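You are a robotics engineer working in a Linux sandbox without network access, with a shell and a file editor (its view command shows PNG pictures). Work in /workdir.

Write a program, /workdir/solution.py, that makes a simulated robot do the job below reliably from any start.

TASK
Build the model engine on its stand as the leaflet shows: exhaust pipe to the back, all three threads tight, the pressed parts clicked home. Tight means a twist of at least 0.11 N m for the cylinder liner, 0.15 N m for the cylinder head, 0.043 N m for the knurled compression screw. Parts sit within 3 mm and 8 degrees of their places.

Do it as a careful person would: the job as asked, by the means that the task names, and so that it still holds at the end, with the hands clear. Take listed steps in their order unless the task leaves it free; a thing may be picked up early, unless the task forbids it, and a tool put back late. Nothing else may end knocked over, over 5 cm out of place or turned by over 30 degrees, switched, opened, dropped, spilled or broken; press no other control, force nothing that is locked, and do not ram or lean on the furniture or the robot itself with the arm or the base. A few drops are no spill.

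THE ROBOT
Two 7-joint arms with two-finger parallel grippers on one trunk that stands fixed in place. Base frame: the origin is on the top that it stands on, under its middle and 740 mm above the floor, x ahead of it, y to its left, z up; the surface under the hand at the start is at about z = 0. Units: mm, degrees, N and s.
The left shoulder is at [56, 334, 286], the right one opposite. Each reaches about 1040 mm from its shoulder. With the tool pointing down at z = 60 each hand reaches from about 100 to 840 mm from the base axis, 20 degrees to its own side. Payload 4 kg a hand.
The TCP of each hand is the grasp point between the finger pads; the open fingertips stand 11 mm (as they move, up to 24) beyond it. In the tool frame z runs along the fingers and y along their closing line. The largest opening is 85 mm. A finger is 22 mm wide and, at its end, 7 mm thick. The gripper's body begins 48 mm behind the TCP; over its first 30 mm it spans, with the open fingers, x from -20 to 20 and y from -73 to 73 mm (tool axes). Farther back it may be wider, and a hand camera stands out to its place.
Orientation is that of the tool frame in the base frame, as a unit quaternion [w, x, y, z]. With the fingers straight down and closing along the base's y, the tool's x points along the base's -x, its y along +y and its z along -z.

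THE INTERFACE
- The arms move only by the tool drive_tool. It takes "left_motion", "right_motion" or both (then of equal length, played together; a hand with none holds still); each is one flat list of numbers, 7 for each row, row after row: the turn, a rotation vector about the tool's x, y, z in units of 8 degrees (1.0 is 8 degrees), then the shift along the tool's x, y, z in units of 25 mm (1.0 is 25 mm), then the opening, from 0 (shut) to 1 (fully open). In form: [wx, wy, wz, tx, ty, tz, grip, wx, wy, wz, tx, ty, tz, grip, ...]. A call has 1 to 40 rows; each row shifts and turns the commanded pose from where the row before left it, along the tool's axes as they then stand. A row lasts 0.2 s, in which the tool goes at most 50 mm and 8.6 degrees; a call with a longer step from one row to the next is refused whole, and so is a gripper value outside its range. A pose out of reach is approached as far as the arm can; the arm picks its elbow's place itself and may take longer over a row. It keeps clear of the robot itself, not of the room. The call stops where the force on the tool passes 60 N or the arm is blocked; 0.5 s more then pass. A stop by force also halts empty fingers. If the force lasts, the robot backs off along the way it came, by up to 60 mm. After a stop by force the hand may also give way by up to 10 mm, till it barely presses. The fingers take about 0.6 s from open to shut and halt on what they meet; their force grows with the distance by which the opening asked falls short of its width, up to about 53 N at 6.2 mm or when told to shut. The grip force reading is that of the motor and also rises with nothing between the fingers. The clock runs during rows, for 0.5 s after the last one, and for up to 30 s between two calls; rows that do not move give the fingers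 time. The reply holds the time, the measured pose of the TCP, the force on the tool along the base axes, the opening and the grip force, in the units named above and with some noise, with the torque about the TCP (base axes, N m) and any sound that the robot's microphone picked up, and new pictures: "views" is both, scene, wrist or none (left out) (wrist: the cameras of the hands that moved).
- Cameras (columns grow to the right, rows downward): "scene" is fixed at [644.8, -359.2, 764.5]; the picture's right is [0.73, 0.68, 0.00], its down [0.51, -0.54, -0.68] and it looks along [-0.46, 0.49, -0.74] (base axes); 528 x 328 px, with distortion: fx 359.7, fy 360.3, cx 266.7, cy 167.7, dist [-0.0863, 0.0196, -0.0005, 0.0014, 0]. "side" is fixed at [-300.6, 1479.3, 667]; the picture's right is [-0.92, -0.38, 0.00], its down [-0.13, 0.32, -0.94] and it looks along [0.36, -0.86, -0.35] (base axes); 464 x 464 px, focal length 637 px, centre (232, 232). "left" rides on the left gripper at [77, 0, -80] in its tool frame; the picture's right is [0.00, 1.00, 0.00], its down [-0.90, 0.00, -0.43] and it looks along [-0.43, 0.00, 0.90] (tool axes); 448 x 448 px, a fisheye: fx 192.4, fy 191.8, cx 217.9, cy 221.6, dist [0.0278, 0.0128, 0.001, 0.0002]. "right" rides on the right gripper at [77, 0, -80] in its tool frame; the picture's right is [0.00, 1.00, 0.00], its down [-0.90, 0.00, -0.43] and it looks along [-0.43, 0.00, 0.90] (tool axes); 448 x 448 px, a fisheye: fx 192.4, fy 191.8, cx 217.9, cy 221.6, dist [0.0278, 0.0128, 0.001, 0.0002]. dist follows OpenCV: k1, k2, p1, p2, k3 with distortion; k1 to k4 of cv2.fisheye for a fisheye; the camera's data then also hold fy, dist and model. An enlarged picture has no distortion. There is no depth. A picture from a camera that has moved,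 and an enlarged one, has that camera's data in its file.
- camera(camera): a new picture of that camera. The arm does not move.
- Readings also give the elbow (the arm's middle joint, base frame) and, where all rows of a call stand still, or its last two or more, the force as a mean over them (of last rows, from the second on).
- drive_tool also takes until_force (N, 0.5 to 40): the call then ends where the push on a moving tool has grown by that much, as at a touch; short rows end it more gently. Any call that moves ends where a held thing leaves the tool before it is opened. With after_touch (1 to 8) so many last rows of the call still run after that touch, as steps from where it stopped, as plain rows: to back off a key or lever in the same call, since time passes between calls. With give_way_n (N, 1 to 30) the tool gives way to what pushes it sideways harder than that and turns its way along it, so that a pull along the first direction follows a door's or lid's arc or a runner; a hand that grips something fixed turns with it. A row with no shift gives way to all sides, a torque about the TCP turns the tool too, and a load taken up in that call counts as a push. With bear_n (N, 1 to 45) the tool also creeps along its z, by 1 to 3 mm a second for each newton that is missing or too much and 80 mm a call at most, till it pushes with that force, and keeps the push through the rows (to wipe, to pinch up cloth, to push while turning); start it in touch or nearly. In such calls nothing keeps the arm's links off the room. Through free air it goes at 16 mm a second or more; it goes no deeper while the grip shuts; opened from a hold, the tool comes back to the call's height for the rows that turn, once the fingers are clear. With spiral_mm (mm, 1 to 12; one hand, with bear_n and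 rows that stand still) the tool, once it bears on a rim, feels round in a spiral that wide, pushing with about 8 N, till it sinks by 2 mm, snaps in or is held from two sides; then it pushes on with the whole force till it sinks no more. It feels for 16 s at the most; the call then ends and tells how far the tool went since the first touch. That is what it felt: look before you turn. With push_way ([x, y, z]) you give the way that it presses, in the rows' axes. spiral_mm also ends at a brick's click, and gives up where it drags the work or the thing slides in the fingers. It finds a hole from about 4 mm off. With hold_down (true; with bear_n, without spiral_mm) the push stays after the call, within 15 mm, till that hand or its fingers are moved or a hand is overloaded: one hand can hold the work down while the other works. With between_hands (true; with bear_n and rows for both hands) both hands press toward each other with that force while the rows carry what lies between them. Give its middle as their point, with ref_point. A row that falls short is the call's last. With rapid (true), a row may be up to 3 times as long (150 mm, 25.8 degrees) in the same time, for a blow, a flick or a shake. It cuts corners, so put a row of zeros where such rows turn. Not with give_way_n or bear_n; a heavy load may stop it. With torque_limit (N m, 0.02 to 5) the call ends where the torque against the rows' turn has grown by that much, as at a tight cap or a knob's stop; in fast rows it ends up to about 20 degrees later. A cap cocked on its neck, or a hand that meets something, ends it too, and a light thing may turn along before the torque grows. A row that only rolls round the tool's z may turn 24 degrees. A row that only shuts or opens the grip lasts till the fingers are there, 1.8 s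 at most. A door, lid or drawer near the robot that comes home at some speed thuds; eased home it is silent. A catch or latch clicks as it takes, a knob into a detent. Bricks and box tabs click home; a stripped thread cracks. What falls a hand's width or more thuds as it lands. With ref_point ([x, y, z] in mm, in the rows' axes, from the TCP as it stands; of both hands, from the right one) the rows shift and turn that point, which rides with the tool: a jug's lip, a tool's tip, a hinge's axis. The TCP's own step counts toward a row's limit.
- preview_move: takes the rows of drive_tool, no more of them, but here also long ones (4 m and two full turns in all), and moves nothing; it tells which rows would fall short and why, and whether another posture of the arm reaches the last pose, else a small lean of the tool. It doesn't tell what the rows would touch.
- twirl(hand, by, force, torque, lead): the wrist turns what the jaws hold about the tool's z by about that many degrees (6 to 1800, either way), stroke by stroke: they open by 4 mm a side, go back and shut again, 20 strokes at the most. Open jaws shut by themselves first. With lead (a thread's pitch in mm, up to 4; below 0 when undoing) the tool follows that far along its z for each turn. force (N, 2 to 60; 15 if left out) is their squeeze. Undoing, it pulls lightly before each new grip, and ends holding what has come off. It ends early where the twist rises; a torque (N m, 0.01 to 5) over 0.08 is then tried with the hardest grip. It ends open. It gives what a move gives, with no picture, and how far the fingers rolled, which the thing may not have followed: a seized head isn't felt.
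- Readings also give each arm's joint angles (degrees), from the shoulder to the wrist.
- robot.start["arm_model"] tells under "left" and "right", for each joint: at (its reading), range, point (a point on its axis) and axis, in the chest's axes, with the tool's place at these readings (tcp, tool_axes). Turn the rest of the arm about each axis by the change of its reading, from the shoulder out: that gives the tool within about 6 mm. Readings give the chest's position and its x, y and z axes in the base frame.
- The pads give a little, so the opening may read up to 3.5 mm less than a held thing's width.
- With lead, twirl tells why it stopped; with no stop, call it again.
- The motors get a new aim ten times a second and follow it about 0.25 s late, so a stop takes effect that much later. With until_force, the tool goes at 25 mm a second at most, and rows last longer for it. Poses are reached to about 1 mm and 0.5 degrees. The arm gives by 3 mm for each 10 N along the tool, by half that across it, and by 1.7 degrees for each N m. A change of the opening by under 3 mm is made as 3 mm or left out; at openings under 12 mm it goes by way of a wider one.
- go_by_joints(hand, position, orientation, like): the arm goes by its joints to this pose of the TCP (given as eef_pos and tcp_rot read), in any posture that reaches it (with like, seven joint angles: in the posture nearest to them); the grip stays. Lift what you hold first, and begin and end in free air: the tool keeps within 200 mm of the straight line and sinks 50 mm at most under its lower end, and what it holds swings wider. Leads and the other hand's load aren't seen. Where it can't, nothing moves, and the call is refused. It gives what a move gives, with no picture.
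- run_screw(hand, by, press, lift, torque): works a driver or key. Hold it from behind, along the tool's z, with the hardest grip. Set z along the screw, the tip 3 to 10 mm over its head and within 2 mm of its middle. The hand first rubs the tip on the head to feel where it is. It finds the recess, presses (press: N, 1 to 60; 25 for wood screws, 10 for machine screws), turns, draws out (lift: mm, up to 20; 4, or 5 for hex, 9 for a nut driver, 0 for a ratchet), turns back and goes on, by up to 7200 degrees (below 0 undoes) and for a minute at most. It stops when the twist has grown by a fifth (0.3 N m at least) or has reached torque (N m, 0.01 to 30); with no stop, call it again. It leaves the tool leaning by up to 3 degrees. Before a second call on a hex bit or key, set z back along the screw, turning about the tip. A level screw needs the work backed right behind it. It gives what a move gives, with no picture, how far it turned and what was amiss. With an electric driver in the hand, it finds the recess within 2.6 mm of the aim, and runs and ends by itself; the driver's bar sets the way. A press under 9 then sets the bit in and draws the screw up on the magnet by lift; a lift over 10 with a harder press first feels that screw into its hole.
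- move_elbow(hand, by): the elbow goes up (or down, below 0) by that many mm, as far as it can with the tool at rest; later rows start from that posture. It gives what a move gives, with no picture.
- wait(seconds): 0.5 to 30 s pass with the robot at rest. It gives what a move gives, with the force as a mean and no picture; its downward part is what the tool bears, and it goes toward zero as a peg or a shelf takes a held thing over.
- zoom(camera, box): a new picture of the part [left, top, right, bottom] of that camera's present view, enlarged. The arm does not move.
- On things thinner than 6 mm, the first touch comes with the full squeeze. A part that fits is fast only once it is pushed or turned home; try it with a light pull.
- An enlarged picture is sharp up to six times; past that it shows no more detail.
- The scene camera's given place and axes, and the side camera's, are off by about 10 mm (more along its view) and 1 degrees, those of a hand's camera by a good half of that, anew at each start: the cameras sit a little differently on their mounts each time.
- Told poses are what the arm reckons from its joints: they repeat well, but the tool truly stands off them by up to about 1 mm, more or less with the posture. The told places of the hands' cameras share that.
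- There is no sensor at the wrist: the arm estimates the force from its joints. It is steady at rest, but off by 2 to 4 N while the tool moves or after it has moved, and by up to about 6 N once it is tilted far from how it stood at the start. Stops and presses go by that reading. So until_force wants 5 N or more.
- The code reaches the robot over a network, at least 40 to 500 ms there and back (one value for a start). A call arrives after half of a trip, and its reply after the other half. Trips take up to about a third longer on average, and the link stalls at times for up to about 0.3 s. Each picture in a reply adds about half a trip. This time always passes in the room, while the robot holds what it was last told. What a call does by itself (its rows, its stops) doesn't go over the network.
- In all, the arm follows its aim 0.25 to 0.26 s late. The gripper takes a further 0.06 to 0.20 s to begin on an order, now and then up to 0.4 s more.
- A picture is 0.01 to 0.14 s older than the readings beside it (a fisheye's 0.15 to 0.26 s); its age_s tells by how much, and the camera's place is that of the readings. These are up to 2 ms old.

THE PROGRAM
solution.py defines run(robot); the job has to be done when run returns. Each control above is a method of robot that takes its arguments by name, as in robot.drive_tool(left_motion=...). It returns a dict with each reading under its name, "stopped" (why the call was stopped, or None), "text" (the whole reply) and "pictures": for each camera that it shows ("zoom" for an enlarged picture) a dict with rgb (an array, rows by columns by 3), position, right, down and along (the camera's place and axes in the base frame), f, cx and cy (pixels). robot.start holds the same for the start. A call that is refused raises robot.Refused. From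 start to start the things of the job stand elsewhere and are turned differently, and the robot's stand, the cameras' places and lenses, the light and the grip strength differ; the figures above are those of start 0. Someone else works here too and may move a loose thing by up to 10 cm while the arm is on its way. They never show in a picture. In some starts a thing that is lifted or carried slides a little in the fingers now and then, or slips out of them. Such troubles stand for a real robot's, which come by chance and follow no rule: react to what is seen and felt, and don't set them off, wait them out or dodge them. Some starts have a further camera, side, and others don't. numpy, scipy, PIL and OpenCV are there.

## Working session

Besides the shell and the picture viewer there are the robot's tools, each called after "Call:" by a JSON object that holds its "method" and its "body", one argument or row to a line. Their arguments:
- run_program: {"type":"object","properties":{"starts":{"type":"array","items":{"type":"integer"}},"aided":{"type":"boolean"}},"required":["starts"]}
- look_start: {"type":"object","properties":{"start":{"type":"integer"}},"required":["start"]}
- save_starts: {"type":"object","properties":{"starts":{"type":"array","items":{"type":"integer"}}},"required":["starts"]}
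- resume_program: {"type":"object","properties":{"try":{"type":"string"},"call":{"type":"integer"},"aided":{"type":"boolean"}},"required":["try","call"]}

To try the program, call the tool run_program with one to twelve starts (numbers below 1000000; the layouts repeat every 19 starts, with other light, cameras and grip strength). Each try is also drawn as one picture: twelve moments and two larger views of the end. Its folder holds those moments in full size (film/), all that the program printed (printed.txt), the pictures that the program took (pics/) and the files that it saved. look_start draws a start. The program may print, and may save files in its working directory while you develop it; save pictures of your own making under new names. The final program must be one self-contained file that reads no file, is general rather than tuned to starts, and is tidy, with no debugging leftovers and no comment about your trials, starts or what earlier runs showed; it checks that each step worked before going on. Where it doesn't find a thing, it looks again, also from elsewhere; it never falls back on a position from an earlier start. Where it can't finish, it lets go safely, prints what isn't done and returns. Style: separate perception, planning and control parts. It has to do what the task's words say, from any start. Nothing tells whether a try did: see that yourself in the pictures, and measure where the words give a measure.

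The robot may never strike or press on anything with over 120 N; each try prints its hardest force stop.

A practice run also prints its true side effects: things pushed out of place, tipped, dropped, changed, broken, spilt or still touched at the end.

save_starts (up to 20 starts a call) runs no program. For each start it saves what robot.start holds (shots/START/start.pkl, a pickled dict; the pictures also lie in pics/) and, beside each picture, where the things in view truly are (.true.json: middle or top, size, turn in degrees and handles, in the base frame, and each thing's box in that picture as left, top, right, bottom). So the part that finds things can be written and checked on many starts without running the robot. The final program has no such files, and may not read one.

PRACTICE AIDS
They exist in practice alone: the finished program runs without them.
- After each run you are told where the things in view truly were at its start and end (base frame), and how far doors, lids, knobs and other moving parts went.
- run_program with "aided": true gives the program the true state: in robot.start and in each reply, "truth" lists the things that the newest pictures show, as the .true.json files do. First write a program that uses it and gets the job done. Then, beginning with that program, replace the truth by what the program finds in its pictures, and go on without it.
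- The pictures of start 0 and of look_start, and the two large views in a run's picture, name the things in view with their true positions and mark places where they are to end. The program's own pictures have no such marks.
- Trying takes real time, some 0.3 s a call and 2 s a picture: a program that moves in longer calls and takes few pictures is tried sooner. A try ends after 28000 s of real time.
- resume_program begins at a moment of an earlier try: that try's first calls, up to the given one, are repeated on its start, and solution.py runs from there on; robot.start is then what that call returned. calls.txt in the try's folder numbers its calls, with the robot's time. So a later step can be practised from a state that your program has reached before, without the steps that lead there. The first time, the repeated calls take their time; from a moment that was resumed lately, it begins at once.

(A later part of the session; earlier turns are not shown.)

```bash
cd /workdir/dev; cat shape.py parts.py
```

```text
class Shape:
    """A turned part. The profile's corners are (radius, height over the foot, how plainly the rim shows),
    from the inside over the foot and up the outside; a rod may stand out along the part's x."""

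    CELL = 0.2

    def __init__(self, profile, rod=None):
        self.profile, self.rod = np.array(profile, float), rod
        self.radius, self.length = self.profile[:, :2].max(axis=0)
        self.reach = max(np.hypot(self.radius, self.length / 2), rod[1] if rod else 0)
        corners = np.vstack([self.profile[:, :2], self.profile[::-1, :2] * [-1, 1]]) + [self.radius + 1, 1]
        grid = np.zeros((int((self.length + 2) / self.CELL), int((2 * self.radius + 2) / self.CELL)), np.uint8)
        for half in np.split(corners, 2):
            cv2.fillPoly(grid, [np.round(half / self.CELL * 16).astype(np.int32)], 1, shift=4)
        self.grid = cv2.erode(grid, np.ones((3, 3), np.uint8)).astype(bool)
        self.drums = [(max(a[0], b[0]), a[1], b[1]) for a, b in zip(self.profile, self.profile[1:]) if b[1] > a[1]]
        rims = [(circle(r, h, spacing=self.reach / 14), plain) for r, h, plain in self.profile if plain > 0]
        self.rims = *joined([rim for rim, _ in rims]), np.concatenate([[plain] * len(rim[0]) for rim, plain in rims])

    def contains(self, points):
        row = ((points[..., 2] + 1) / self.CELL + 0.5).astype(int)
        column = ((np.hypot(points[..., 0], points[..., 1]) + self.radius + 1) / self.CELL + 0.5).astype(int)
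        return self.grid[np.clip(row, 0, len(self.grid) - 1), np.minimum(column, self.grid.shape[1] - 1)]

    def outlines(self, eye):
        """The lines along which the sides turn away from an eye in the part's frame."""
        across, bearing = np.hypot(eye[0], eye[1]) + 1e-6, np.arctan2(eye[1], eye[0])
        lines = []
        for (r0, h0, _), (r1, h1, _) in zip(self.profile[:-1], self.profile[1:]):
            if h1 - h0 > 2:
                cosine = (r0 + (r1 - r0) / (h1 - h0) * (eye[2] - h0)) / across
                for side in ((-1, 1) if abs(cosine) < 1 else ()):
                    angle = bearing + side * np.arccos(cosine)
                    out = np.array([np.cos(angle), np.sin(angle), 0])
                    lines.append(segment(r0 * out + h0 * Z, r1 * out + h1 * Z, self.reach / 14))
        return lines

    def rod_outlines(self, eye):
        start, end, radius, height = self.rod
        out = radius * unit(np.cross(X, eye - height * Z))
        lines = [segment(start * X + height * Z + side * out, end * X + height * Z + side * out, self.reach / 25)
                 for side in (-1, 1)]
        for x in (start, end):
            points, tangents = circle(radius, x, spacing=self.reach / 14)
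            lines.append((points[:, [2, 0, 1]] + height * Z, tangents[:, [2, 0, 1]]))
        return lines

    def edges(self, eye, with_rod=True):
        """Points, tangents and weights of the edges that the part itself does not hide."""
        lines = self.outlines(eye) + (self.rod_outlines(eye) if self.rod and with_rod else [])
        points, tangents = joined([self.rims] + lines)
        weights = np.append(self.rims[2], np.ones(len(points) - len(self.rims[2])))
        steps = 0.6 * (3.4 * self.reach) ** np.linspace(0, 1, 22)
        shown = ~self.contains(points[:, None] + unit(eye - points)[:, None] * steps[:, None]).any(axis=1)
        return points[shown], tangents[shown], weights[shown]


class Pose:
    """Where a part's middle is and how the part is turned; its z leads from the foot to the top."""

    def __init__(self, shape, centre, rot):
        self.shape, self.centre, self.rot = shape, np.array(centre, float), np.array(rot, float)
        self.score = self.fit = 0.0

    @property
    def axis(self):
        return self.rot[:, 2]

    @property
    def foot(self):
        return self.at(0)

    @property
    def tilt(self):
        return angle_between(self.axis, Z)

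    @property
    def yaw(self):
        return heading(self.rot[:, 0])

    def at(self, height):
        return self.centre + self.axis * (height - self.shape.length / 2)

    def moved(self, step):
        return Pose(self.shape, self.centre + step[:3], from_rotvec(step[3:]) @ self.rot)

    def flipped(self):
        other = copy.copy(self)
        other.rot = self.rot @ turn(X, 180)
        return other

    def carried(self, p, R):
        """This pose, given in a frame at p and R, in the frame around that one."""
        return Pose(self.shape, p + R @ self.centre, R @ self.rot)

    def seen_from(self, p, R):
        return Pose(self.shape, (self.centre - p) @ R, R.T @ self.rot)

    def solids(self):
        solids = [Cylinder(self.at(low), self.at(high), radius) for radius, low, high in self.shape.drums]
        if self.shape.rod:
            start, end, radius, height = self.shape.rod
            solids.append(Cylinder(*(self.at(height) + x * self.rot[:, 0] for x in (start, end)), radius))
        return solids

    def bottom(self):
        """The height of the part's lowest point."""
        lean = np.sqrt(max(0.0, 1 - self.axis[2] ** 2))
        return min(self.at(height)[2] - radius * lean for radius, height, _ in self.shape.profile)

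    def edges(self, view, with_rod=True):
        points, tangents, weights = self.shape.edges((view.place - self.foot) @ self.rot, with_rod)
        return points @ self.rot.T + self.foot, tangents @ self.rot.T, weights


def sphere_directions(count):
    height = np.linspace(1, -1, count)
    angle = np.arange(count) * np.pi * (3 - np.sqrt(5))
    return np.column_stack([np.sqrt(1 - height ** 2) * np.cos(angle), np.sqrt(1 - height ** 2) * np.sin(angle), height])


def square_grid(reach, step):
    line = np.arange(-(reach // step), reach // step + 1) * step
    return np.stack(np.meshgrid(line, line), axis=-1).reshape(-1, 2)


EDGE_BY_CHANCE = 0.3


def slide(pose, views, reach, step, with_rod=False):
    """Slides the part's outline over each picture and moves the part to where the best places meet."""
    offsets = square_grid(reach, step)
    normal, pull, score = 0.02 * np.eye(3), 0.02 * pose.centre, 0.0
    for view in views:
        points, tangents, weights = pose.edges(view, with_rod)
        pixels, normals, seen = view.trace(points, tangents)
        scale = view.scale(pose.centre)
        scores = (view.support(pixels, normals, offsets * scale, step * scale * 0.6) - EDGE_BY_CHANCE) @ (weights * seen)
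        ray = unit(view.rays(view.project(pose.centre) + offsets[scores.argmax()] * scale))
        across = np.eye(3) - np.outer(ray, ray)
        normal, pull, score = normal + across, pull + across @ view.place, score + scores.max()
    found = pose.moved(np.append(np.linalg.solve(normal, pull) - pose.centre, np.zeros(3)))
    found.score = score
    return found


def rate(pose, views, with_rod=True):
    """Sets how much of the part's edges the pictures bear out, in sum (score) and on average (fit)."""
    borne = total = 0.0
    for view in views:
        points, tangents, weights = pose.edges(view, with_rod)
        pixels, normals, seen = view.trace(points, tangents)
        blur = max(1.0, 0.3 * view.scale(pose.centre))
        borne += view.support(pixels, normals, np.zeros((1, 2)), blur)[0] @ (weights * seen)
        total += weights @ seen
    pose.score, pose.fit = borne - EDGE_BY_CHANCE * total, borne / max(total, 1.0)
    return pose


def refine(pose, views, reaches=(1.5, 1.0, 0.7, 0.5, 0.35, 0.3), with_rod=True, prior=None):
    """Draws the part's edges onto those of the pictures. A prior is a pose and its 6 x 6 stiffness."""
    for reach in reaches:
        rows, errors, trust = [], [], []
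        for view in views:
            points, tangents, weights = pose.edges(view, with_rod)
            pixels, normals, seen = view.trace(points, tangents)
            scale = view.scale(pose.centre)
            found, strength = view.snap(pixels, normals, max(1.0, reach * scale))
            error = np.sum((found - pixels) * normals, axis=1) / scale
            push = view.lift(points, normals) / scale
            rows.append(np.hstack([push, np.cross(points - pose.centre, push)]))
            errors.append(error)
            trust.append(weights * seen * strength / (1 + (error / reach) ** 2))
        J, error, weight = np.vstack(rows), np.concatenate(errors), np.concatenate(trust)
        normal, pull = J.T @ (J * weight[:, None]) + np.diag([0.1] * 3 + [10.0] * 3), J.T @ (weight * error)
        if prior:
            expected, stiffness = prior
            normal = normal + stiffness
            pull = pull + stiffness @ np.append(expected.centre - pose.centre, np.cross(pose.axis, expected.axis))
        pose = pose.moved(np.linalg.solve(normal, pull))
    return rate(pose, views, with_rod)


def stiffness(shift, spin):
    """A prior's weights from the deviations to be expected, in mm and degrees."""
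    return np.diag(1 / np.append(np.broadcast_to(shift, 3), np.radians(np.broadcast_to(spin, 3))) ** 2)


def best_of(poses):
    return max(poses, key=lambda pose: pose.score)


def track(pose, views, reach, rise=0.3, lean=0.3):
    """Follows a thing that may have shifted sideways, and by about so much in height and tilt."""
    ray = np.mean([unit(pose.centre - view.place) for view in views], axis=0)
    for step in (reach / 6, 0.5):
        shift = slide(pose, views, 6 * step, step).centre - pose.centre
        pose = pose.moved(np.append(shift - ray * shift[2] / ray[2], np.zeros(3)))
    return refine(pose, views, with_rod=False, prior=(pose, stiffness((3, 3, rise), (lean, lean, 3))))


def find_rod(pose, views, angles=range(0, 360, 3)):
    """Turns the part about its axis until its rod matches the pictures."""
    turned = best_of(rate(Pose(pose.shape, pose.centre, pose.rot @ turn(Z, angle)), views) for angle in angles)
    return refine(turned, views, (0.7, 0.5, 0.35, 0.3), prior=(pose, stiffness(0.2, (0.3, 0.3, 10))))


def search(shape, near, views, reach=12.0):
    """The pose of a part that lies near a point, turned any way."""
    step = max(1.2, shape.reach / 12)
    rough = [slide(Pose(shape, near, frame_about(axis)), views, reach, step) for axis in sphere_directions(260)]
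    picked = []
    for pose in sorted(rough, key=lambda p: -p.score):
        if len(picked) < 5 and all(angle_between(pose.axis, other.axis) > 22 for other in picked):
            picked.append(pose)
    picked += [rough[0], rough[-1]]
    picked += [pose.flipped() for pose in picked[:3]]
    best = best_of(refine(slide(pose, views, 3 * step, step * 0.6), views, with_rod=False) for pose in picked)
    best = best_of([best, refine(best.flipped(), views, with_rod=False)])
    return find_rod(best, views) if shape.rod else best


def rested(pose, views, level):
    """A part that seems to stand nearly square on a top is taken to stand quite so, if the pictures allow it."""
    tilt = 180 * round(pose.tilt / 180)
    if abs(pose.tilt - tilt) > 7 or abs(pose.bottom() - level) > 4:
        return pose
    square = Pose(pose.shape, pose.centre, turn(Z, pose.yaw) @ turn(X, tilt))
    square = refine(square, views, (0.7, 0.5, 0.35, 0.3), prior=(square, stiffness(3, (0.02, 0.02, 1))))
    square.centre[2] = level + pose.shape.length / 2
    return square if square.score > 0.75 * pose.score else pose


def find_in_hand(expected, view, pads, closing):
    """The pose of a held part. It may have slid down between the pads, or turned about their closing line."""
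    frame = np.kron(np.eye(2), frame_about(closing))
    firm = frame @ stiffness((0.6, 0.6, 0.3), 1.0) @ frame.T
    arm = expected.axis * ((expected.centre - pads) @ expected.axis)
    sink = np.append(4 * unit(np.cross(closing, np.cross(closing, Z))), np.zeros(3))
    swing = np.radians(8) * np.append(np.cross(closing, arm), closing)
    loose = np.linalg.inv(np.linalg.inv(firm) + np.outer(sink, sink) + np.outer(swing, swing))
    kept = refine(expected, [view], prior=(expected, firm))
    rough = [slide(expected.moved(a * sink + b * swing), [view], 4, 1.0, with_rod=True)
             for a in range(-1, 5) for b in np.arange(-5, 5.1, 0.5)]
    starts = sorted(rough, key=lambda pose: -pose.score)[:4] + [kept]
    moved = best_of(refine(pose, [view], prior=(expected, loose)) for pose in starts)
    ends = np.array([view.project(np.array([pose.foot, pose.at(pose.shape.length)])) for pose in (expected, kept, moved)])
    _, kept_is_off, moved_is_off = np.linalg.norm(ends - ends[0], axis=2).max(axis=1) > view.scale(kept.centre)
    return moved if moved_is_off and moved.score > (0.8 if kept_is_off else 1.2) * kept.score else kept


# ----------------------------------------------------------------------------
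# The kit: its parts, the stand and the leaflet's steps
# ----------------------------------------------------------------------------

class Part:
    """A part of the kit. The pads may hold it between the heights of the band; for fitting it, the fingertips
    come down to the hold. Seen from above, its colours fill a spot: from an inner to an outer radius, ending
    before a third one, at a height. A part with no top and no foot is even."""

    def __init__(self, name, shape, width, band, hold, colours, spot, squeeze=7.0, even=False):
        self.name, self.shape, self.width, self.band, self.hold = name, shape, width, band, hold
        self.colours, self.spot, self.squeeze, self.even = colours, spot, squeeze, even


LINER = Part("cylinder liner", Shape([
    (10.3, 0, .7), (12.4, 0, 1), (12.4, 6, .3), (18.4, 6, .7), (18.4, 10.1, .7), (12.6, 10.1, .5), (12.6, 44.2, .7),
    (12.6, 51.8, 1), (11.1, 51.8, .5)]),
    25.2, (16, 50), 30, {"steel": 1}, (0, 13, 31, 22))
RING = Part("exhaust ring", Shape([
    (13.3, 1.1, .4), (14.1, 0, .7), (20.8, 0, 1), (20.8, 12, 1), (14.1, 12, .7), (13.3, 10.9, .4)], rod=(15, 46, 4.5, 6)),
    41.6, (0, 12), 3, {"steel": 1, "white": 1}, (14, 20, 24, 10), even=True)
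JACKET = Part("finned jacket", Shape([
    (13.1, 1.1, .5), (14, 0, .7), (22, 0, 1), (22, 21.8, 1), (14, 21.8, .7), (13.1, 20.7, .5)]),
    44, (0, 22), 5, {"red": 1}, (0, 20, 28, 15), even=True)
PISTON = Part("contra piston", Shape([
    (0, 0, 0), (9.4, 0, .3), (10.5, .9, .7), (10.5, 14.1, .7), (9.6, 15.1, 1), (0, 15.1, 0)]),
    21, (1, 14), 9, {"brass": 1}, (0, 8, 15, 12), even=True)
HEAD = Part("cylinder head", Shape([
    (3.4, 10, 0), (12.9, 10, 0), (12.9, 1, .5), (14, 0, .7), (20.9, 0, 1), (21, 20.2, .2), (20.7, 22.8, 1),
    (4.3, 22.8, .8), (3.4, 21.8, .8)]),
    42, (0, 23), 6, {"black": 1}, (0, 14, 28, 20))
SCREW = Part("compression screw", Shape([
    (0, 0, 0), (3, 0, .7), (3, 16, 0), (8.1, 16, .3), (8.1, 27.8, 1), (0, 27.8, 0)], rod=(-15, 15, 1.2, 23.8)),
    16.2, (16, 28), 18, {"steel": 0.7, "white": 0.7, "wood": 1.5}, (0, 11, 17, 19))
VENTURI = Part("venturi", Shape([
    (0, 0, 0), (4.1, 0, .5), (4.85, .6, .7), (4.85, 8, .5), (7.9, 8.1, 1), (7.9, 25.7, .7), (7.5, 25.9, .6),
    (4.4, 23.5, .6), (4.4, 15, 0), (0, 15, 0)]),
    15.8, (8, 26), 13, {"blue": 1}, (0, 7, 16, 11))
FILTER = Part("air filter", Shape([
    (0, 7, 0), (8.4, 7, .7), (8.4, .6, .4), (8.9, 0, .4), (11.9, 0, 1), (12, 6.8, 1), (12, 18.2, .4), (10, 22.1, 1),
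    (0, 24, 0)]),
    24, (0, 18), 4, {"green": 1}, (0, 11, 19, 16), squeeze=5.0)
TANK = Part("fuel tank", Shape([
    (0, 0, 0), (19, 0, 0), (20, 1.1, 1), (20, 43.9, .3), (17.1, 48.8, .7), (8, 49.1, .3), (8, 58.1, .4), (7.2, 58.9, .5),
    (0, 58.9, 0)]),
    40, (1, 44), 24, {"white": 1}, (0, 17, 34, 40), squeeze=3.0)
CAP = Part("tank cap", Shape([
    (0, 9, 0), (8.3, 9, .5), (8.3, .8, .5), (9.1, 0, .5), (11.2, 0, .4), (11.5, .7, .7), (11.5, 8.1, .6),
    (11.5, 13.1, .7), (10.6, 14.3, .7), (0, 14.3, 0)]),
    23, (0, 13), 3, {"yellow": 1}, (0, 9, 17, 12), squeeze=3.0)


class Stand:
    """The stand with the crankcase. Its centre is under the plate's middle, x leads to the back
    and y to the propeller shaft."""

    BORE, INTAKE, CRADLE = np.array([[0, 10.3, 68.4], [0, 58.3, 60.1], [0, -64.2, 26.2]])
    SIZE, PLATE = np.array([97.4, 196.8]), 12.6
    axis = Z

    def __init__(self, centre, yaw):
        self.centre, self.yaw, self.rot = np.array(centre, float), yaw, turn(Z, yaw)
        self.score = self.fit = 0.0

    def at(self, point):
        return self.centre + np.asarray(point, float) @ self.rot.T

    def moved(self, step):
        return Stand(self.centre + step[:3] * [1, 1, 0], self.yaw + np.degrees(step[5]))

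    def edges(self, view=None, with_rod=False):
        corners = np.array([[-1, -1], [1, -1], [1, 1], [-1, 1], [-1, -1]]) * self.SIZE / 2
        lines = [segment([*a, self.PLATE], [*b, self.PLATE], 3.5) for a, b in zip(corners, corners[1:])]
        for (x, y, z), radii in ((self.BORE, (17.3, 13.9)), (self.INTAKE, (8.4, 5.6)), (self.CRADLE, (24.0, 20.5)),
                                 (self.BORE + 18.5 * Z, (9.2,))):
            lines += [circle(radius, z, (x, y), 1.7) for radius in radii]
        for x, y, z in ((32.9, 25.1, 35.8), (32.2, 17.6, 39.6)):
            for side in (-1, 1):
                lines.append(segment([side * x, 10.4 - y, z], [side * x, 10.4 + y, z], 2))
                lines += [segment([side * x, 10.4 + end, z], [side * (x - 10), 10.4 + end, z], 1.4) for end in (-y, y)]
        points, tangents = joined(lines)
        return self.at(points), tangents @ self.rot.T, np.ones(len(points))

    def plate(self):
        return Box(self.at(self.PLATE / 2 * Z), [*(self.SIZE + 3), self.PLATE], self.rot)

    def solids(self):
        """What stands on the plate."""
        posts = [Cylinder(self.at(top * [1, 1, 0]), self.at(top), radius) for top, radius in
                 ((self.BORE, 19), (self.BORE + 20 * Z, 10), (self.INTAKE, 9), (self.CRADLE, 24.5))]
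        shafts = [Cylinder(self.at(start), self.at(end), radius) for start, end, radius in (
            ([0, -16, 38], [0, 33, 38], 21), ([0, 33, 38], [0, 110, 38], 15), ([0, 58, 49], [46, 58, 49], 5))]
        return posts + shafts + [Box(self.at([0, 10, 21]), [68, 52, 42], self.rot)]


class Step:
    """A step of the leaflet: a part, what it goes onto, and where its foot ends on the stand. The part meets
    its host at the entry and comes to lie at the rest, both over that end; then it is made fast."""

    def __init__(self, part, host, foot, entry, rest, fastening=None):
        self.part, self.host, self.foot = part, host, foot
        self.entry, self.rest, self.fastening = entry, rest, fastening
        self.seated_under = rest + min(3.0, (entry - rest) / 2)
        self.light_host = host in (VENTURI, TANK)

    def goal(self, stand, yaw=0.0, rise=0.0):
        shape = self.part.shape
        return Pose(shape, stand.at(self.foot + (rise + shape.length / 2) * Z), turn(Z, yaw))

    def goals(self, stand):
        """The poses in which the part may be let go; only the exhaust pipe has to point a certain way."""
        return [self.goal(stand, stand.yaw + yaw, self.rest) for yaw in ((0,) if self.part is RING else range(0, 360, 15))]

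    def misfit(self, pose, stand):
        """How far a part is beside and over its end."""
        error = pose.centre - self.goal(stand).centre
        return np.linalg.norm(error[:2]), error[2]

    def is_seated(self, pose, stand):
        beside, over = self.misfit(pose, stand)
        return beside < 4 + pose.tilt / 5 and -3 < over < self.seated_under and pose.tilt < 12

    def is_home(self, pose, stand):
        beside, over = self.misfit(pose, stand)
        aimed = self.part is not RING or abs(wrap(pose.yaw - stand.yaw)) < 8
        return beside < 3.3 and -3 < over < 4 and pose.tilt < 6 and aimed


STEPS = (
    Step(LINER, "stand", Stand.BORE - 6.2 * Z, 25.0, 3.0, "thread"),
    Step(RING, LINER, Stand.BORE + 3.8 * Z, 41.7, 0.0),
    Step(JACKET, LINER, Stand.BORE + 15.8 * Z, 29.7, 0.0),
    Step(PISTON, LINER, Stand.BORE + 37.6 * Z, 8.0, 1.5, "click"),
    Step(HEAD, LINER, Stand.BORE + 38.0 * Z, 7.6, 3.0, "thread"),
    Step(SCREW, HEAD, Stand.BORE + 52.8 * Z, 8.2, 3.0, "knurl"),
    Step(VENTURI, "stand", Stand.INTAKE - 8.0 * Z, 8.0, 1.6, "click"),
    Step(FILTER, VENTURI, Stand.INTAKE + 11.9 * Z, 6.0, 1.0, "click"),
    Step(TANK, "stand", Stand.CRADLE - 14.0 * Z, 14.0, 0.0),
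    Step(CAP, TANK, Stand.CRADLE + 36.8 * Z, 8.0, 2.0, "click"),
)
KIT = [step.part for step in STEPS]


def step_of(part):
    return STEPS[KIT.index(part)]


def calibrate(hand, views, stand):
    """Finds the stand and the true seat of the hand's camera together, and returns the stand."""
    def state(x):
        hand.mount = x[:3], from_rotvec(np.radians(x[3:6]))
        return Stand(stand.centre + [x[6], x[7], 0], stand.yaw + x[8])

    def errors(x):
        points = state(x).edges()[0]
        gaps = [np.sum((view.project(points) - found) * normals, axis=1) * weight
                for view, (found, normals, weight) in zip(views, matches)]
        return np.concatenate(gaps + [x * [.2, .2, .15, 2, 2, 2, .05, .05, .3]])

    x, offsets = np.zeros(9), square_grid(40, 2)
    for reach, sliding in ((2.5, True), (2.5, True), (2.5, False), (2, False), (1.5, False), (1.2, False)):
        points, tangents, _ = state(x).edges()
        matches = []
        for view in views:
            pixels, normals, seen = view.trace(points, tangents)
            if sliding:
                pixels = pixels + offsets[np.argmax(view.support(pixels, normals, offsets, 2.0) @ seen)]
            found, strength = view.snap(pixels, normals, reach)
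            matches.append((found, normals, np.sqrt(strength) * (seen > 0)))
        x = least_squares(errors, x, loss="soft_l1" if sliding else "cauchy", f_scale=0.5 * reach, max_nfev=12).x
    return rate(state(x), views)
```

```bash
cd /workdir/dev; cat survey.py scene.py plan.py plan2.py
```

```text
# ----------------------------------------------------------------------------
# Perception: the table as seen from above
# ----------------------------------------------------------------------------

CELL = 2.0
GROUND = np.stack(np.meshgrid(np.arange(-40, 721, CELL), np.arange(-660, 661, CELL), indexing="ij"), axis=-1)
BOARD_SIZE, TABLE_HALF_WIDTH = np.array([240.0, 660.0, 15.0]), 630.0
LEAFLET_WIDTH, LEAFLET_HEIGHT, LEAFLET_LEAN = 420.0, 310.0, 26.0

# Logarithms of red over green, blue over green and brightness, each with its spread.
COLOURS = {
    "board": ((-0.14, 0.16, 4.53), (0.05, 0.05, 0.30)),
    "table": ((0.22, -0.28, 4.96), (0.05, 0.05, 0.35)),
    "white": ((0.08, -0.13, 5.35), (0.05, 0.06, 0.15)),
    "steel": ((0.04, -0.02, 4.50), (0.06, 0.07, 0.45)),
    "black": ((0.02, 0.03, 3.25), (0.10, 0.10, 0.35)),
    "blue": ((-0.72, 0.45, 4.25), (0.20, 0.12, 0.45)),
    "green": ((-0.45, -0.42, 4.30), (0.15, 0.15, 0.50)),
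    "red": ((1.15, 0.00, 4.20), (0.30, 0.15, 0.45)),
    "brass": ((0.28, -0.90, 4.70), (0.10, 0.15, 0.45)),
    "yellow": ((0.27, -1.35, 4.80), (0.08, 0.20, 0.28)),
    "wood": ((0.45, -0.45, 4.55), (0.08, 0.10, 0.35)),
}


def ground_at(height):
    return np.dstack([GROUND, np.broadcast_to(height, GROUND.shape[:2])])


def flatten(view, height):
    """A picture's colours, laid out on the ground grid at this height, and the cells that it covers."""
    pixels = view.project(ground_at(height)).astype(np.float32)
    image = np.log(cv2.GaussianBlur(view.rgb.astype(np.float32), (0, 0), 0.8) + 12)
    red, green, blue = cv2.split(cv2.remap(image, pixels, None, cv2.INTER_LINEAR))
    return np.dstack([red - green, blue - green, (red + green + blue) / 3]), view.inside(pixels, 1)


def disc(radius):
    size = 2 * int(round(radius / CELL)) + 1
    return cv2.getStructuringElement(cv2.MORPH_ELLIPSE, (size, size))


def blueness(views, height, region, threshold):
    """For each cell, from -1 where the pictures show no blue to 1 where they do.
    The threshold is drawn from what each camera sees in the region."""
    layers = [(image[..., 1] - image[..., 0], seen) for image, seen in (flatten(view, height) for view in views)]
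    votes, count = np.zeros(GROUND.shape[:2]), np.zeros(GROUND.shape[:2])
    for hand in {view.hand for view in views}:
        own = [layer for layer, view in zip(layers, views) if view.hand is hand]
        samples = np.concatenate([blue[seen & region] for blue, seen in own])
        for blue, seen in own if len(samples) else ():
            votes += seen * np.clip((blue - threshold(samples)) / 0.06, -1, 1)
            count += seen
    return votes / np.maximum(count, 1)


def find_rectangle(evidence, size, yaws, open_back=False):
    """How well a rectangle matches the evidence at best, and its middle and yaw there."""
    span = np.arange(-(np.hypot(*size) // (2 * CELL)) - 8, np.hypot(*size) // (2 * CELL) + 9) * CELL
    offsets = np.stack(np.meshgrid(span, span, indexing="ij"), axis=-1)

    def best_at(yaw):
        local = offsets @ turn(Z, yaw)[:2, :2]
        out = (np.abs(local) - np.asarray(size) / 2).max(axis=-1)
        kernel = np.clip(-out / CELL, -1, 1) * np.where(np.abs(out) < 12, 1.0, 0.25 * (out < 0))
        if open_back:
            kernel[local[..., 0] > 0] = 0
        match = cv2.filter2D(evidence, -1, kernel / np.abs(kernel).sum(), borderType=cv2.BORDER_CONSTANT)
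        return match.max(), GROUND.reshape(-1, 2)[match.argmax()], yaw

    rough = max(map(best_at, yaws), key=lambda found: found[0])[2]
    return max((best_at(rough + extra) for extra in np.arange(-2, 2.1, 0.5)), key=lambda found: found[0])


def find_board(views):
    blue = blueness(views, BOARD_SIZE[2], True, lambda samples: np.percentile(samples, [25, 92]) @ [0.4, 0.6])
    match, middle, yaw = find_rectangle(blue, BOARD_SIZE[:2], range(-32, 33, 4))
    return Box([*middle, BOARD_SIZE[2] / 2], BOARD_SIZE, turn(Z, yaw)) if match > 0.4 else None


def find_stand(views, board, former=None):
    """Finds the stand's plate on the board. Which way round it stands is told by its former pose, or by its edges."""
    on_board = board.distance(ground_at(board.centre[2])) < 0
    blue = blueness(views, BOARD_SIZE[2] + Stand.PLATE, on_board, lambda samples: np.median(samples) - 0.16)
    match, middle, yaw = find_rectangle(-blue * on_board, Stand.SIZE, range(-90, 90, 4))

    def borne_out(stand):
        total = 0.0
        for view in views:
            pixels, normals, seen = view.trace(*stand.edges()[:2])
            if seen.any():
                total += ((view.support(pixels, normals, square_grid(10, 1), 1.0) - EDGE_BY_CHANCE) @ seen).max()
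        return total

    both = [Stand([*middle, BOARD_SIZE[2]], wrap(yaw + extra)) for extra in (0, 180)]
    likeness = (lambda stand: stand.rot[:, 0] @ former.rot[:, 0]) if former else borne_out
    return max(both, key=likeness) if match > 0.35 else None


def colour_cast(samples, start):
    """The commonest hue among the samples near a first guess."""
    for spread in (0.1, 0.06, 0.04, 0.04):
        weight = np.exp(-np.sum((samples[:, :2] - start) ** 2, axis=1) / spread ** 2)
        start = (weight @ samples[:, :2] + start) / (weight.sum() + 1)
    return start


def shading(brightness, bare, level):
    """How brightly a surface is lit from place to place, as told by its bare cells."""
    small, bare = brightness[::4, ::4], bare[::4, ::4]
    smooth = np.full(small.shape, level, np.float32)
    for sigma, spread in ((12, 0.6), (8, 0.4), (4, 0.3)):
        weight = bare * np.exp(-((small - smooth) / spread) ** 2)
        smooth += cv2.GaussianBlur((small - smooth) * weight, (0, 0), sigma) / (cv2.GaussianBlur(weight, (0, 0), sigma) + 0.02)
    return cv2.resize(smooth, brightness.shape[::-1])


def hidden(view, solids, height):
    """The cells at this height that solids hide from a view."""
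    mask, eye = np.zeros(GROUND.shape[:2], np.uint8), view.place
    for solid in solids:
        rays = solid.corners(4.0) - eye
        shadow = eye[:2] + rays[:, :2] * (eye[2] - height) / np.maximum(-rays[:, 2:], 20)
        cells = ((shadow - GROUND[0, 0]) / CELL)[:, ::-1]
        cv2.fillConvexPoly(mask, cv2.convexHull(cells.round().astype(np.int32)), 1)
    return mask > 0


def colour_shares(samples):
    """For each sample, how likely it has each of the known colours."""
    means, spreads = np.array(list(COLOURS.values()), np.float32).transpose(1, 0, 2)
    odds = (1 + np.sum(((samples[:, None] - means) / spreads) ** 2, axis=2) / 6) ** -5
    return odds / (odds.sum(axis=1, keepdims=True) + 2e-4)


class Overview:
    """Pictures from above, with the light evened out and each cell sorted into the known colours."""

    HEIGHT = 18.0

    def __init__(self, views, board, solids):
        self.views, self.layers = views, []
        edge = board.distance(ground_at(board.centre[2]))
        self.on_board = edge < 0
        surfaces = {"board": edge < -5, "table": edge > 8}
        flat = [flatten(view, self.HEIGHT) for view in views]
        casts = {}
        for hand in {view.hand for view in views}:
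            cast = np.zeros(2)
            for name, region in surfaces.items():
                samples = [image[seen & region][::7] for view, (image, seen) in zip(views, flat) if view.hand is hand]
                casts[hand, name] = cast = colour_cast(np.vstack(samples) - COLOURS[name][0], cast)
        for view, (image, seen) in zip(views, flat):
            seen &= ~hidden(view, solids + view.near_things, self.HEIGHT)
            image -= self.light(image, {name: (seen & region, casts[view.hand, name]) for name, region in surfaces.items()})
            self.layers.append((colour_shares(image[seen]), seen))
        self.level = BOARD_SIZE[2] * self.on_board
        self.things = self.covered(self.level + 10)
        self.clear = (self.find_clutter({}).outline > 0) & (np.abs(GROUND[..., 1] - board.centre[1]) < TABLE_HALF_WIDTH - 70)

    def light(self, image, surfaces):
        """What the light and the camera add to the colours, as told by the bare board and table."""
        bare, brightness = {}, {}
        for name, (region, cast) in surfaces.items():
            rest = image - np.float32(COLOURS[name][0])
            bare[name], brightness[name] = region & (np.linalg.norm(rest[..., :2] - cast, axis=2) < 0.09), rest[..., 2]
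        level = np.median(np.concatenate([brightness[name][bare[name]] for name in surfaces] + [[0.0]]))
        board, table = (np.dstack([np.broadcast_to(cast, GROUND.shape), shading(brightness[name], bare[name], level)])
                        for name, (_, cast) in surfaces.items())
        return np.where(self.on_board[..., None], board, table)

    def share(self, colours):
        """For each picture, how likely each cell has one of these weighted colours, and the cells that it shows."""
        for shares, seen in self.layers:
            likely = np.zeros(seen.shape, np.float32)
            likely[seen] = shares @ [colours.get(name, 0) for name in COLOURS]
            yield likely, seen

    def merged(self, maps, height, doubt):
        """The weighted mean of one map for each picture, for things at this height."""
        total = np.zeros(GROUND.shape, np.float32)
        for view, (values, weight) in zip(self.views, maps):
            cells = (view.on_plane(view.project(ground_at(height)), self.HEIGHT)[..., :2] - GROUND[0, 0]) / CELL
            planes = np.dstack([values * weight, weight]).astype(np.float32)
            total += cv2.remap(planes, cells[..., ::-1].astype(np.float32), None, cv2.INTER_LINEAR)
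        return total[..., 0] / np.maximum(total[..., 1] + doubt, 1)

    def covered(self, height):
        """For each cell at this height, from -1 where the bare table or board shows to 1 where something covers it."""
        votes = [(1 - 2 * (table + board * self.on_board), seen)
                 for (table, seen), (board, _) in zip(self.share({"table": 1}), self.share({"board": 1}))]
        return self.merged(votes, height, 0.0)

    def find_leaflet(self):
        """The leaflet's solid, found by its foot."""
        evidence = np.where(self.on_board, -1, self.covered(2.0))
        match, middle, yaw = find_rectangle(evidence, (120, LEAFLET_WIDTH), range(-32, 33, 4), open_back=True)
        if match < 0.4:
            return None
        foot, rot = np.append(middle, 0) - turn(Z, yaw) @ [60, 0, 0], turn(Z, yaw) @ turn(Y, LEAFLET_LEAN)
        return Box(foot + rot @ [40, 0, LEAFLET_HEIGHT / 2 + 5], [80, LEAFLET_WIDTH + 10, LEAFLET_HEIGHT + 10], rot)

    def find_clutter(self, places):
        """Whatever large thing lies on the table, apart from the parts at these places."""
        mask = (cv2.GaussianBlur(self.things, (0, 0), 1.5) > 0) & ~self.on_board
        for part, place in places.items():
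            mask &= np.linalg.norm(GROUND - place[:2], axis=2) > part.shape.reach + 6
        mask = cv2.morphologyEx(mask.astype(np.uint8), cv2.MORPH_CLOSE, disc(6))
        return Heap(cv2.morphologyEx(mask, cv2.MORPH_OPEN, disc(32)) > 0)

    def match(self, part):
        """For each cell, how well the colour and the size of what lies there suit a part."""
        hole, core, apart, height = part.spot
        radius = np.linalg.norm(square_grid(44, CELL), axis=1).reshape(45, 45)
        inner, outer, middle = ((ring / max(1, ring.sum())).astype(np.float32) for ring in (
            (radius >= hole) & (radius <= core), (radius > apart) & (radius <= apart + 7), radius < hole - 3))
        kernel = inner - outer - 0.5 * middle
        maps = [(cv2.filter2D(likely, -1, kernel), cv2.filter2D(seen.astype(np.float32), -1, inner) ** 2)
                for likely, seen in self.share(part.colours)]
        colour = self.merged(maps, self.level + height, 0.3)
        return colour * (0.5 + 0.25 * cv2.filter2D(self.things, -1, kernel)) * self.clear

    def peaks(self, match, count):
        match = match.copy()
        for _ in range(count):
            cell = np.unravel_index(match.argmax(), match.shape)
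            if match[cell] > 0.06:
                yield cell
            match[np.linalg.norm(GROUND - GROUND[cell], axis=2) < 25] = 0

    def place_at(self, part, cell):
        return np.append(GROUND[cell], self.level[cell] + min(part.shape.length / 2, part.shape.radius + 9))

    def sightings(self, part, within=None):
        """The likeliest places of a part, the best first: anywhere, or on a plate."""
        region = within.distance(ground_at(within.centre[2])) < 15 if within else 1
        return [self.place_at(part, cell) for cell in self.peaks(self.match(part) * region, 5 if within else 3)]

    def find_parts(self, parts):
        """The places of these parts, shared out so that no two get the same."""
        matches = [self.match(part) for part in parts]
        spots = []
        for _, cell in sorted((-match[cell], cell) for match in matches for cell in self.peaks(match, 3)):
            if not any(spot[cell] for spot in spots):
                spots.append(np.linalg.norm(GROUND - GROUND[cell], axis=2) < 18)
        scores = np.array([[match[spot].max() for spot in spots] for match in matches]).reshape(len(parts), -1)
        return {parts[i]: self.place_at(parts[i], next(self.peaks(matches[i] * spots[j], 1)))
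                for i, j in zip(*linear_sum_assignment(-np.sqrt(scores.clip(0)))) if scores[i, j] > 0.06}


class Heap:
    """A soft thing of unknown height, taken to rise steeply from its outline."""

    def __init__(self, mask):
        inside, outside = (cv2.distanceTransform(m.astype(np.uint8), cv2.DIST_L2, 5) for m in (mask, ~mask))
        self.outline = np.minimum(outside - inside, 500) * CELL

    def distance(self, points):
        cells = np.clip(np.round((points[..., :2] - GROUND[0, 0]) / CELL).astype(int), 0, np.array(self.outline.shape) - 1)
        beside, height = self.outline[cells[..., 0], cells[..., 1]], points[..., 2]
        return np.maximum(np.maximum(beside, height - 140), (height - 10 + 1.5 * beside) / 1.8)


class Scene:
    """What is known of the table: fixed things, the stand, and where the parts are, exactly or roughly."""

    def __init__(self, start):
        self.trunk = [Cylinder([0, 0, 0], [0, 0, 65], 55), Box([-15, 0, 62], [180, 60, 125]),
                      Cylinder([0, 0, 100], [-200, 0, 1000], 22)]
        self.fixed = {"table": Box([300, 0, -50], [3000, 3000, 100]), "behind": Box([-450, 0, 500], [200, 3000, 1000]),
                      "unseen": Box([450, 0, 110], [600, 1400, 220])}
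        for hand in ("left", "right"):
            base = Chain(start, hand).base * [1, 1, 0]
            self.fixed[hand] = Cylinder(base, base + 330 * Z, 55)
        self.stand = self.board = None
        self.poses, self.rough, self.mounted = {}, {}, set()
        self.clicks = 0

    def listen(self, reply):
        """Counts the fits that were heard to click home, less those that came loose."""
        heard = str(reply.get("heard"))
        self.clicks += heard.count("snap") + heard.count("click") - heard.count("pop")

    def solids(self, without=()):
        solids = self.trunk + [solid for name, solid in self.fixed.items() if name not in without]
        return solids + self.things(without)

    def things(self, without=()):
        """The solids of the stand and of the parts."""
        solids = self.stand.solids() if self.stand and "stand" not in without else []
        solids += [self.stand.plate()] if solids and "plate" not in without else []
        for part in KIT:
            if part in self.poses and part not in without:
                solids += self.poses[part].solids()
            elif part in self.rough and part not in without:
                reach = part.shape.reach
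                solids.append(Cylinder(self.rough[part] - reach * Z, self.rough[part] + min(reach, 30) * Z, reach + 2))
        return solids

    def screens(self):
        """The fixed things that hide the table's top."""
        return self.trunk + [self.fixed[name] for name in ("left", "right", "leaflet", "holder") if name in self.fixed]

    def place_of(self, part):
        return self.poses[part].centre if part in self.poses else self.rough.get(part)

    def forget(self, part):
        self.poses.pop(part, None)
        self.rough.pop(part, None)
        self.mounted.discard(part)

    def note_fall(self, part, pose):
        """A part that left the hand is to be sought on its seat if it was over that, or else right below."""
        step = step_of(part)
        if step.misfit(pose, self.stand)[0] < 12:
            self.poses[part] = step.goal(self.stand, pose.yaw, step.rest)
            self.mounted.add(part)
        else:
            self.rough[part] = np.append(pose.centre[:2], self.level_at(pose.centre) + part.shape.radius)

    def move_stand(self, stand):
        for part in self.mounted:
            self.poses[part] = self.poses[part].seen_from(self.stand.centre, self.stand.rot).carried(stand.centre, stand.rot)
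        self.stand = stand

    def level_at(self, point):
        """The height of the top under a point."""
        tops = [box.centre[2] + box.half[2] for box in (self.board, self.stand.plate())
                if box.distance(np.append(point[:2], box.centre[2])) < 0]
        return max(tops, default=0.0)

    def free_spots(self, part, near):
        """Places on the board with room around them, the handiest first."""
        board = self.board
        grid = square_grid(max(board.half), 15.0)
        grid = grid[(np.abs(grid) < board.half[:2] - 32).all(axis=1)]
        spots = board.centre + np.column_stack([grid, np.full(len(grid), board.half[2])]) @ board.rot.T
        room = distance_to(self.solids((part, "table", "board")), spots + 10 * Z)
        cost = np.linalg.norm(spots - near, axis=1) / 250 + 90 / room.clip(1, 85)
        for hand in ("left", "right"):
            cost += np.maximum(0, 290 - self.fixed[hand].distance(spots)) / 60
        chosen = []
        for i in np.argsort(cost):
            if room[i] > part.shape.reach + 8 and all(np.linalg.norm(spots[i] - spot) > 55 for spot in chosen):
                chosen.append(spots[i])
        return chosen


# ----------------------------------------------------------------------------
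# Planning: postures, ways and places to look from
# ----------------------------------------------------------------------------

TALLEST_PART = 72.0
PARKED = np.array([0.0, -28.0, 0.0, 62.0, 0.0, 95.0, 0.0])


class NoWay(Exception):
    """A step that cannot be done as things stand."""


class Lost(Exception):
    """A part is not where it was expected, or no longer in the hand."""


class Loose(Exception):
    """The part that the next one goes onto has left its own seat."""


def legs_of(stops):
    return [(u, v) for u, v in zip(stops, stops[1:]) if np.abs(u - v).max() > 0.01]


class Planner:
    """Finds postures and ways for one arm that keep clear of the scene and of the other arm at rest."""

    def __init__(self, name, chain, scene):
        self.name, self.chain, self.scene = name, chain, scene
        self.other, self.other_solids = None, []
        self.random = np.random.default_rng(0)

    def postures(self, p, R):
        """For each tool pose the best posture, and its cost (inf where there is none)."""
        best, best_cost = np.zeros((len(p), 7)), np.full(len(p), np.inf)
        for swing in (0.0, 30.0, -30.0):
            todo = np.flatnonzero(best_cost > 0.6)
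            if not len(todo):
                break
            q, found = self.chain.inverse(p[todo], R[todo], swing)
            room = np.minimum(q - self.chain.low, self.chain.high - q)
            cost = abs(swing) / 100 + np.sum(np.maximum(0, 1 - room / 20) ** 2, axis=1)
            cost += np.maximum(0, 1 - np.abs(q[:, 5]) / 30) ** 2 + np.maximum(0, 1 - q[:, 3] / 35) ** 2
            cost[~found | (room.min(axis=1) < 4)] = np.inf
            better = cost < best_cost[todo]
            best[todo[better]], best_cost[todo[better]] = q[better], cost[better]
        return best, best_cost

    def solids(self, without=()):
        return self.scene.solids(without) + self.other_solids

    def hand_room(self, p, R, spheres, without=()):
        """The least distance of the hand's spheres from the scene, for each tool pose."""
        points = np.einsum("nij,mj->nmi", R, spheres[:, :3]) + p[:, None]
        return (distance_to(self.solids(without), points) - spheres[:, 3]).min(axis=1)

    def link_rooms(self, q):
        """The least distance of the links from the scene, and that of the forearm from its own column."""
        links = arm_spheres(self.chain.forward(q)[2])[:, 2:]
        column = Cylinder(self.chain.base * [1, 1, 0], self.chain.points[1] + 50 * Z, 60)
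        return [distance_to(self.solids((self.name,)), links).min(axis=1) - ARM_RADIUS,
                column.distance(links[:, 9:]).min(axis=1) - ARM_RADIUS]

    def arm_room(self, q):
        return np.minimum(*self.link_rooms(q))

    def rooms(self, q, spheres):
        """The room of the hand, of the links, and over any part that was moved unseen, for each posture."""
        tcp, rot, _, _ = self.chain.forward(q)
        lowest = tcp[:, 2] + (rot[:, 2] @ spheres[:, :3].T - spheres[:, 3]).min(axis=1)
        return np.array([self.hand_room(tcp, rot, spheres), *self.link_rooms(q), lowest - TALLEST_PART])

    def room(self, q, spheres):
        return self.rooms(q, spheres).min(axis=0)

    def is_free(self, a, b, ends, spheres, margin):
        """Whether a straight leg between two postures keeps its distance.
        Near an end of the whole way that lacks that distance, it only has to gain it."""
        q = np.vstack([*ends, a + np.linspace(0, 1, 3 + int(np.abs(b - a).max() / 3))[:, None] * (b - a)])
        rooms, tcp = self.rooms(q, spheres), self.chain.forward(q)[0]
        need = np.full(rooms.shape, float(margin))
        for end in (0, 1):
            away = np.maximum(np.linalg.norm(tcp - tcp[end], axis=1), 2 * np.abs(q - q[end]).max(axis=1))
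            need = np.minimum(need, rooms[:, end, None] + away / 10 - 3)
        return bool((rooms >= need).all())

    def straightened(self, a, b, height):
        """Five postures from a to b with the tool on a straight line, at least so high; None for those out of reach."""
        t = np.linspace(0, 1, 5)[:, None]
        tcp, rot, _, _ = self.chain.forward(a + t * (b - a))
        line = np.maximum(tcp[0] + t * (tcp[-1] - tcp[0]), [-np.inf, -np.inf, height])
        q, found = self.chain.refine(line, rot, a + t * (b - a), 12)
        found &= ((q > self.chain.low + 2) & (q < self.chain.high - 2)).all(axis=1)
        return [posture if good else None for posture, good in zip(q, found)]

    def effort(self, legs):
        """Short, low ways with few stops take the least."""
        t = np.linspace(0, 1, 7)[:, None]
        tcp = self.chain.forward(np.vstack([u + t * (v - u) for u, v in legs]))[0]
        return np.linalg.norm(np.diff(tcp, axis=0), axis=1).sum() + tcp[:, 2].max() + 35 * len(legs)

    def route(self, a, b, spheres):
        """Postures to pass through on the way from a to b."""
        if np.abs(b - a).max() < 0.5:
            return []
        legs = self.plain_way(a, b, spheres) or self.explore(a, b, spheres)
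        return [q for u, v in legs for q in self.subdivide(u, v)]

    def plain_way(self, a, b, spheres):
        """The legs of a straight way, or of one that goes up and over; None if none of these is free."""
        options = [[]]
        for height in (0, 160, 210, 280, 360):
            up, first, middle, last, down = self.straightened(a, b, height)
            options += [[up], [middle], [down], [up, down], [up, middle, down], [up, first, middle, last, down]]
            options += [[up, np.array([via[0], 10, 0, 85, 0, 80, via[6]]), down] for via in (a, (a + b) / 2, b)]
        ways = sorted((legs_of([a, *stops, b]) for stops in options if all(q is not None for q in stops)), key=self.effort)
        return next((legs for margin in (20, 8) for legs in ways
                     if all(self.is_free(u, v, (a, b), spheres, margin) for u, v in legs)), None)

    def explore(self, a, b, spheres):
        """Grows a tree of free ways from either end until the two can be joined."""
        random, trees = self.random, [[[a]], [[b]]]
        log("explore", self.name, a, b)
        for attempt in range(1200):
            own, other = trees[attempt % 2], trees[1 - attempt % 2]
            aim = (a + b) / 2 + random.normal(0, 1, 7) * [30, 25, 25, 25, 60, 40, 60] - [0, 20, 0, 10, 0, 0, 0]
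            way = min(own, key=lambda way: np.linalg.norm(way[-1] - aim))
            q = np.clip(way[-1] + (aim - way[-1]) * random.uniform(0.15, 0.8), self.chain.low + 5, self.chain.high - 5)
            if self.is_free(way[-1], q, (a, b), spheres, 8):
                own.append(way + [q])
                rest = min(other, key=lambda way: np.linalg.norm(way[-1] - q))
                if self.is_free(q, rest[-1], (a, b), spheres, 8):
                    return legs_of((own[-1] + rest[::-1])[::1 - 2 * (attempt % 2)])
        raise NoWay("no free way for the arm")

    def subdivide(self, a, b):
        """Splits a leg until each piece keeps the tool near its straight line."""
        t = np.linspace(0, 1, 9)[:, None]
        tcp = self.chain.forward(a + t * (b - a))[0]
        stray = np.linalg.norm(tcp - (tcp[0] + t * (tcp[-1] - tcp[0])), axis=1).max()
        if stray < 70 and tcp[:, 2].min() > min(tcp[0, 2], tcp[-1, 2]) - 25:
            return [b]
        return self.subdivide(a, (a + b) / 2) + self.subdivide((a + b) / 2, b)


def choose_view(hand, target, radius, distance, toward, screens=()):
    """A posture that puts the hand's camera near the given direction from a target, looking at it past the fingers."""
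    planner, side = hand.planner, frame_about(toward)
    leans = [np.zeros(3)] + [side @ [np.cos(a), np.sin(a), 0] * 0.24 for a in np.radians([0, 90, 180, 270])]
    best_ray = turn(X, max(0.0, np.degrees(radius / distance) - 8)) @ Z
    poses, costs = [], []
    for lean in leans:
        for reach in (distance, distance + 55):
            place = target + unit(unit(toward) + lean) * reach
            sight = target + np.linspace(0.2, 1, 25)[:, None] * (place - target)
            for yaw in range(0, 360, 30) if distance_to(screens, sight).min() > 8 else ():
                for pitch in (-20, -5, 10, 25):
                    R = tool_frame(yaw, pitch)
                    ray = unit((target - place) @ R @ CAMERA_AXES)
                    if angle_between(ray, Z) < 46 - np.degrees(radius / distance) and ray[1] < best_ray[1] + 0.06:
                        poses.append((place - R @ CAMERA_AT, R))
                        costs.append(np.linalg.norm(lean) * 3 + (reach - distance) / 90 + angle_between(ray, best_ray) / 90)
    if not poses:
        return None
    p, R = np.array([pose[0] for pose in poses]), np.array([pose[1] for pose in poses])
    q, cost = planner.postures(p, R)
    cost += np.array(costs) + np.abs(q - hand.q).max(axis=1) / 200
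    order = [i for i in np.argsort(cost) if np.isfinite(cost[i])]
    for first in range(0, len(order), 12):
        batch = order[first:first + 12]
        free = planner.room(q[batch], hand.spheres()) > 15
        if free.any():
            return q[batch[int(np.argmax(free))]]
    return None


def calibration_postures(hand, stand):
    """Postures that show the stand in different parts of the picture, with the hand turned differently."""
    side, postures = np.sign(hand.chain.base[1]), []
    for yaw, pitch, place in ((180, 10, (-60, -20, 250)), (90 * side, 10, (0, 0, 200)), (20 * side, 25, (75, -20, 260)),
                              (20 * side, 25, (-75, -20, 260)), (30 * side, -20, (0, 0, 230)),
                              (-70 * side, 5, (0, -40, 210))):
        R = np.array([tool_frame(yaw + extra, pitch) for extra in (0, 25, -25, 50, -50)])
        q, cost = hand.planner.postures(stand.at([0, 0, 45]) - R @ (CAMERA_AT + CAMERA_AXES @ place), R)
        postures += list(q[np.isfinite(cost) & (hand.planner.room(q, hand.spheres()) > 20)][:1])
    return postures
```

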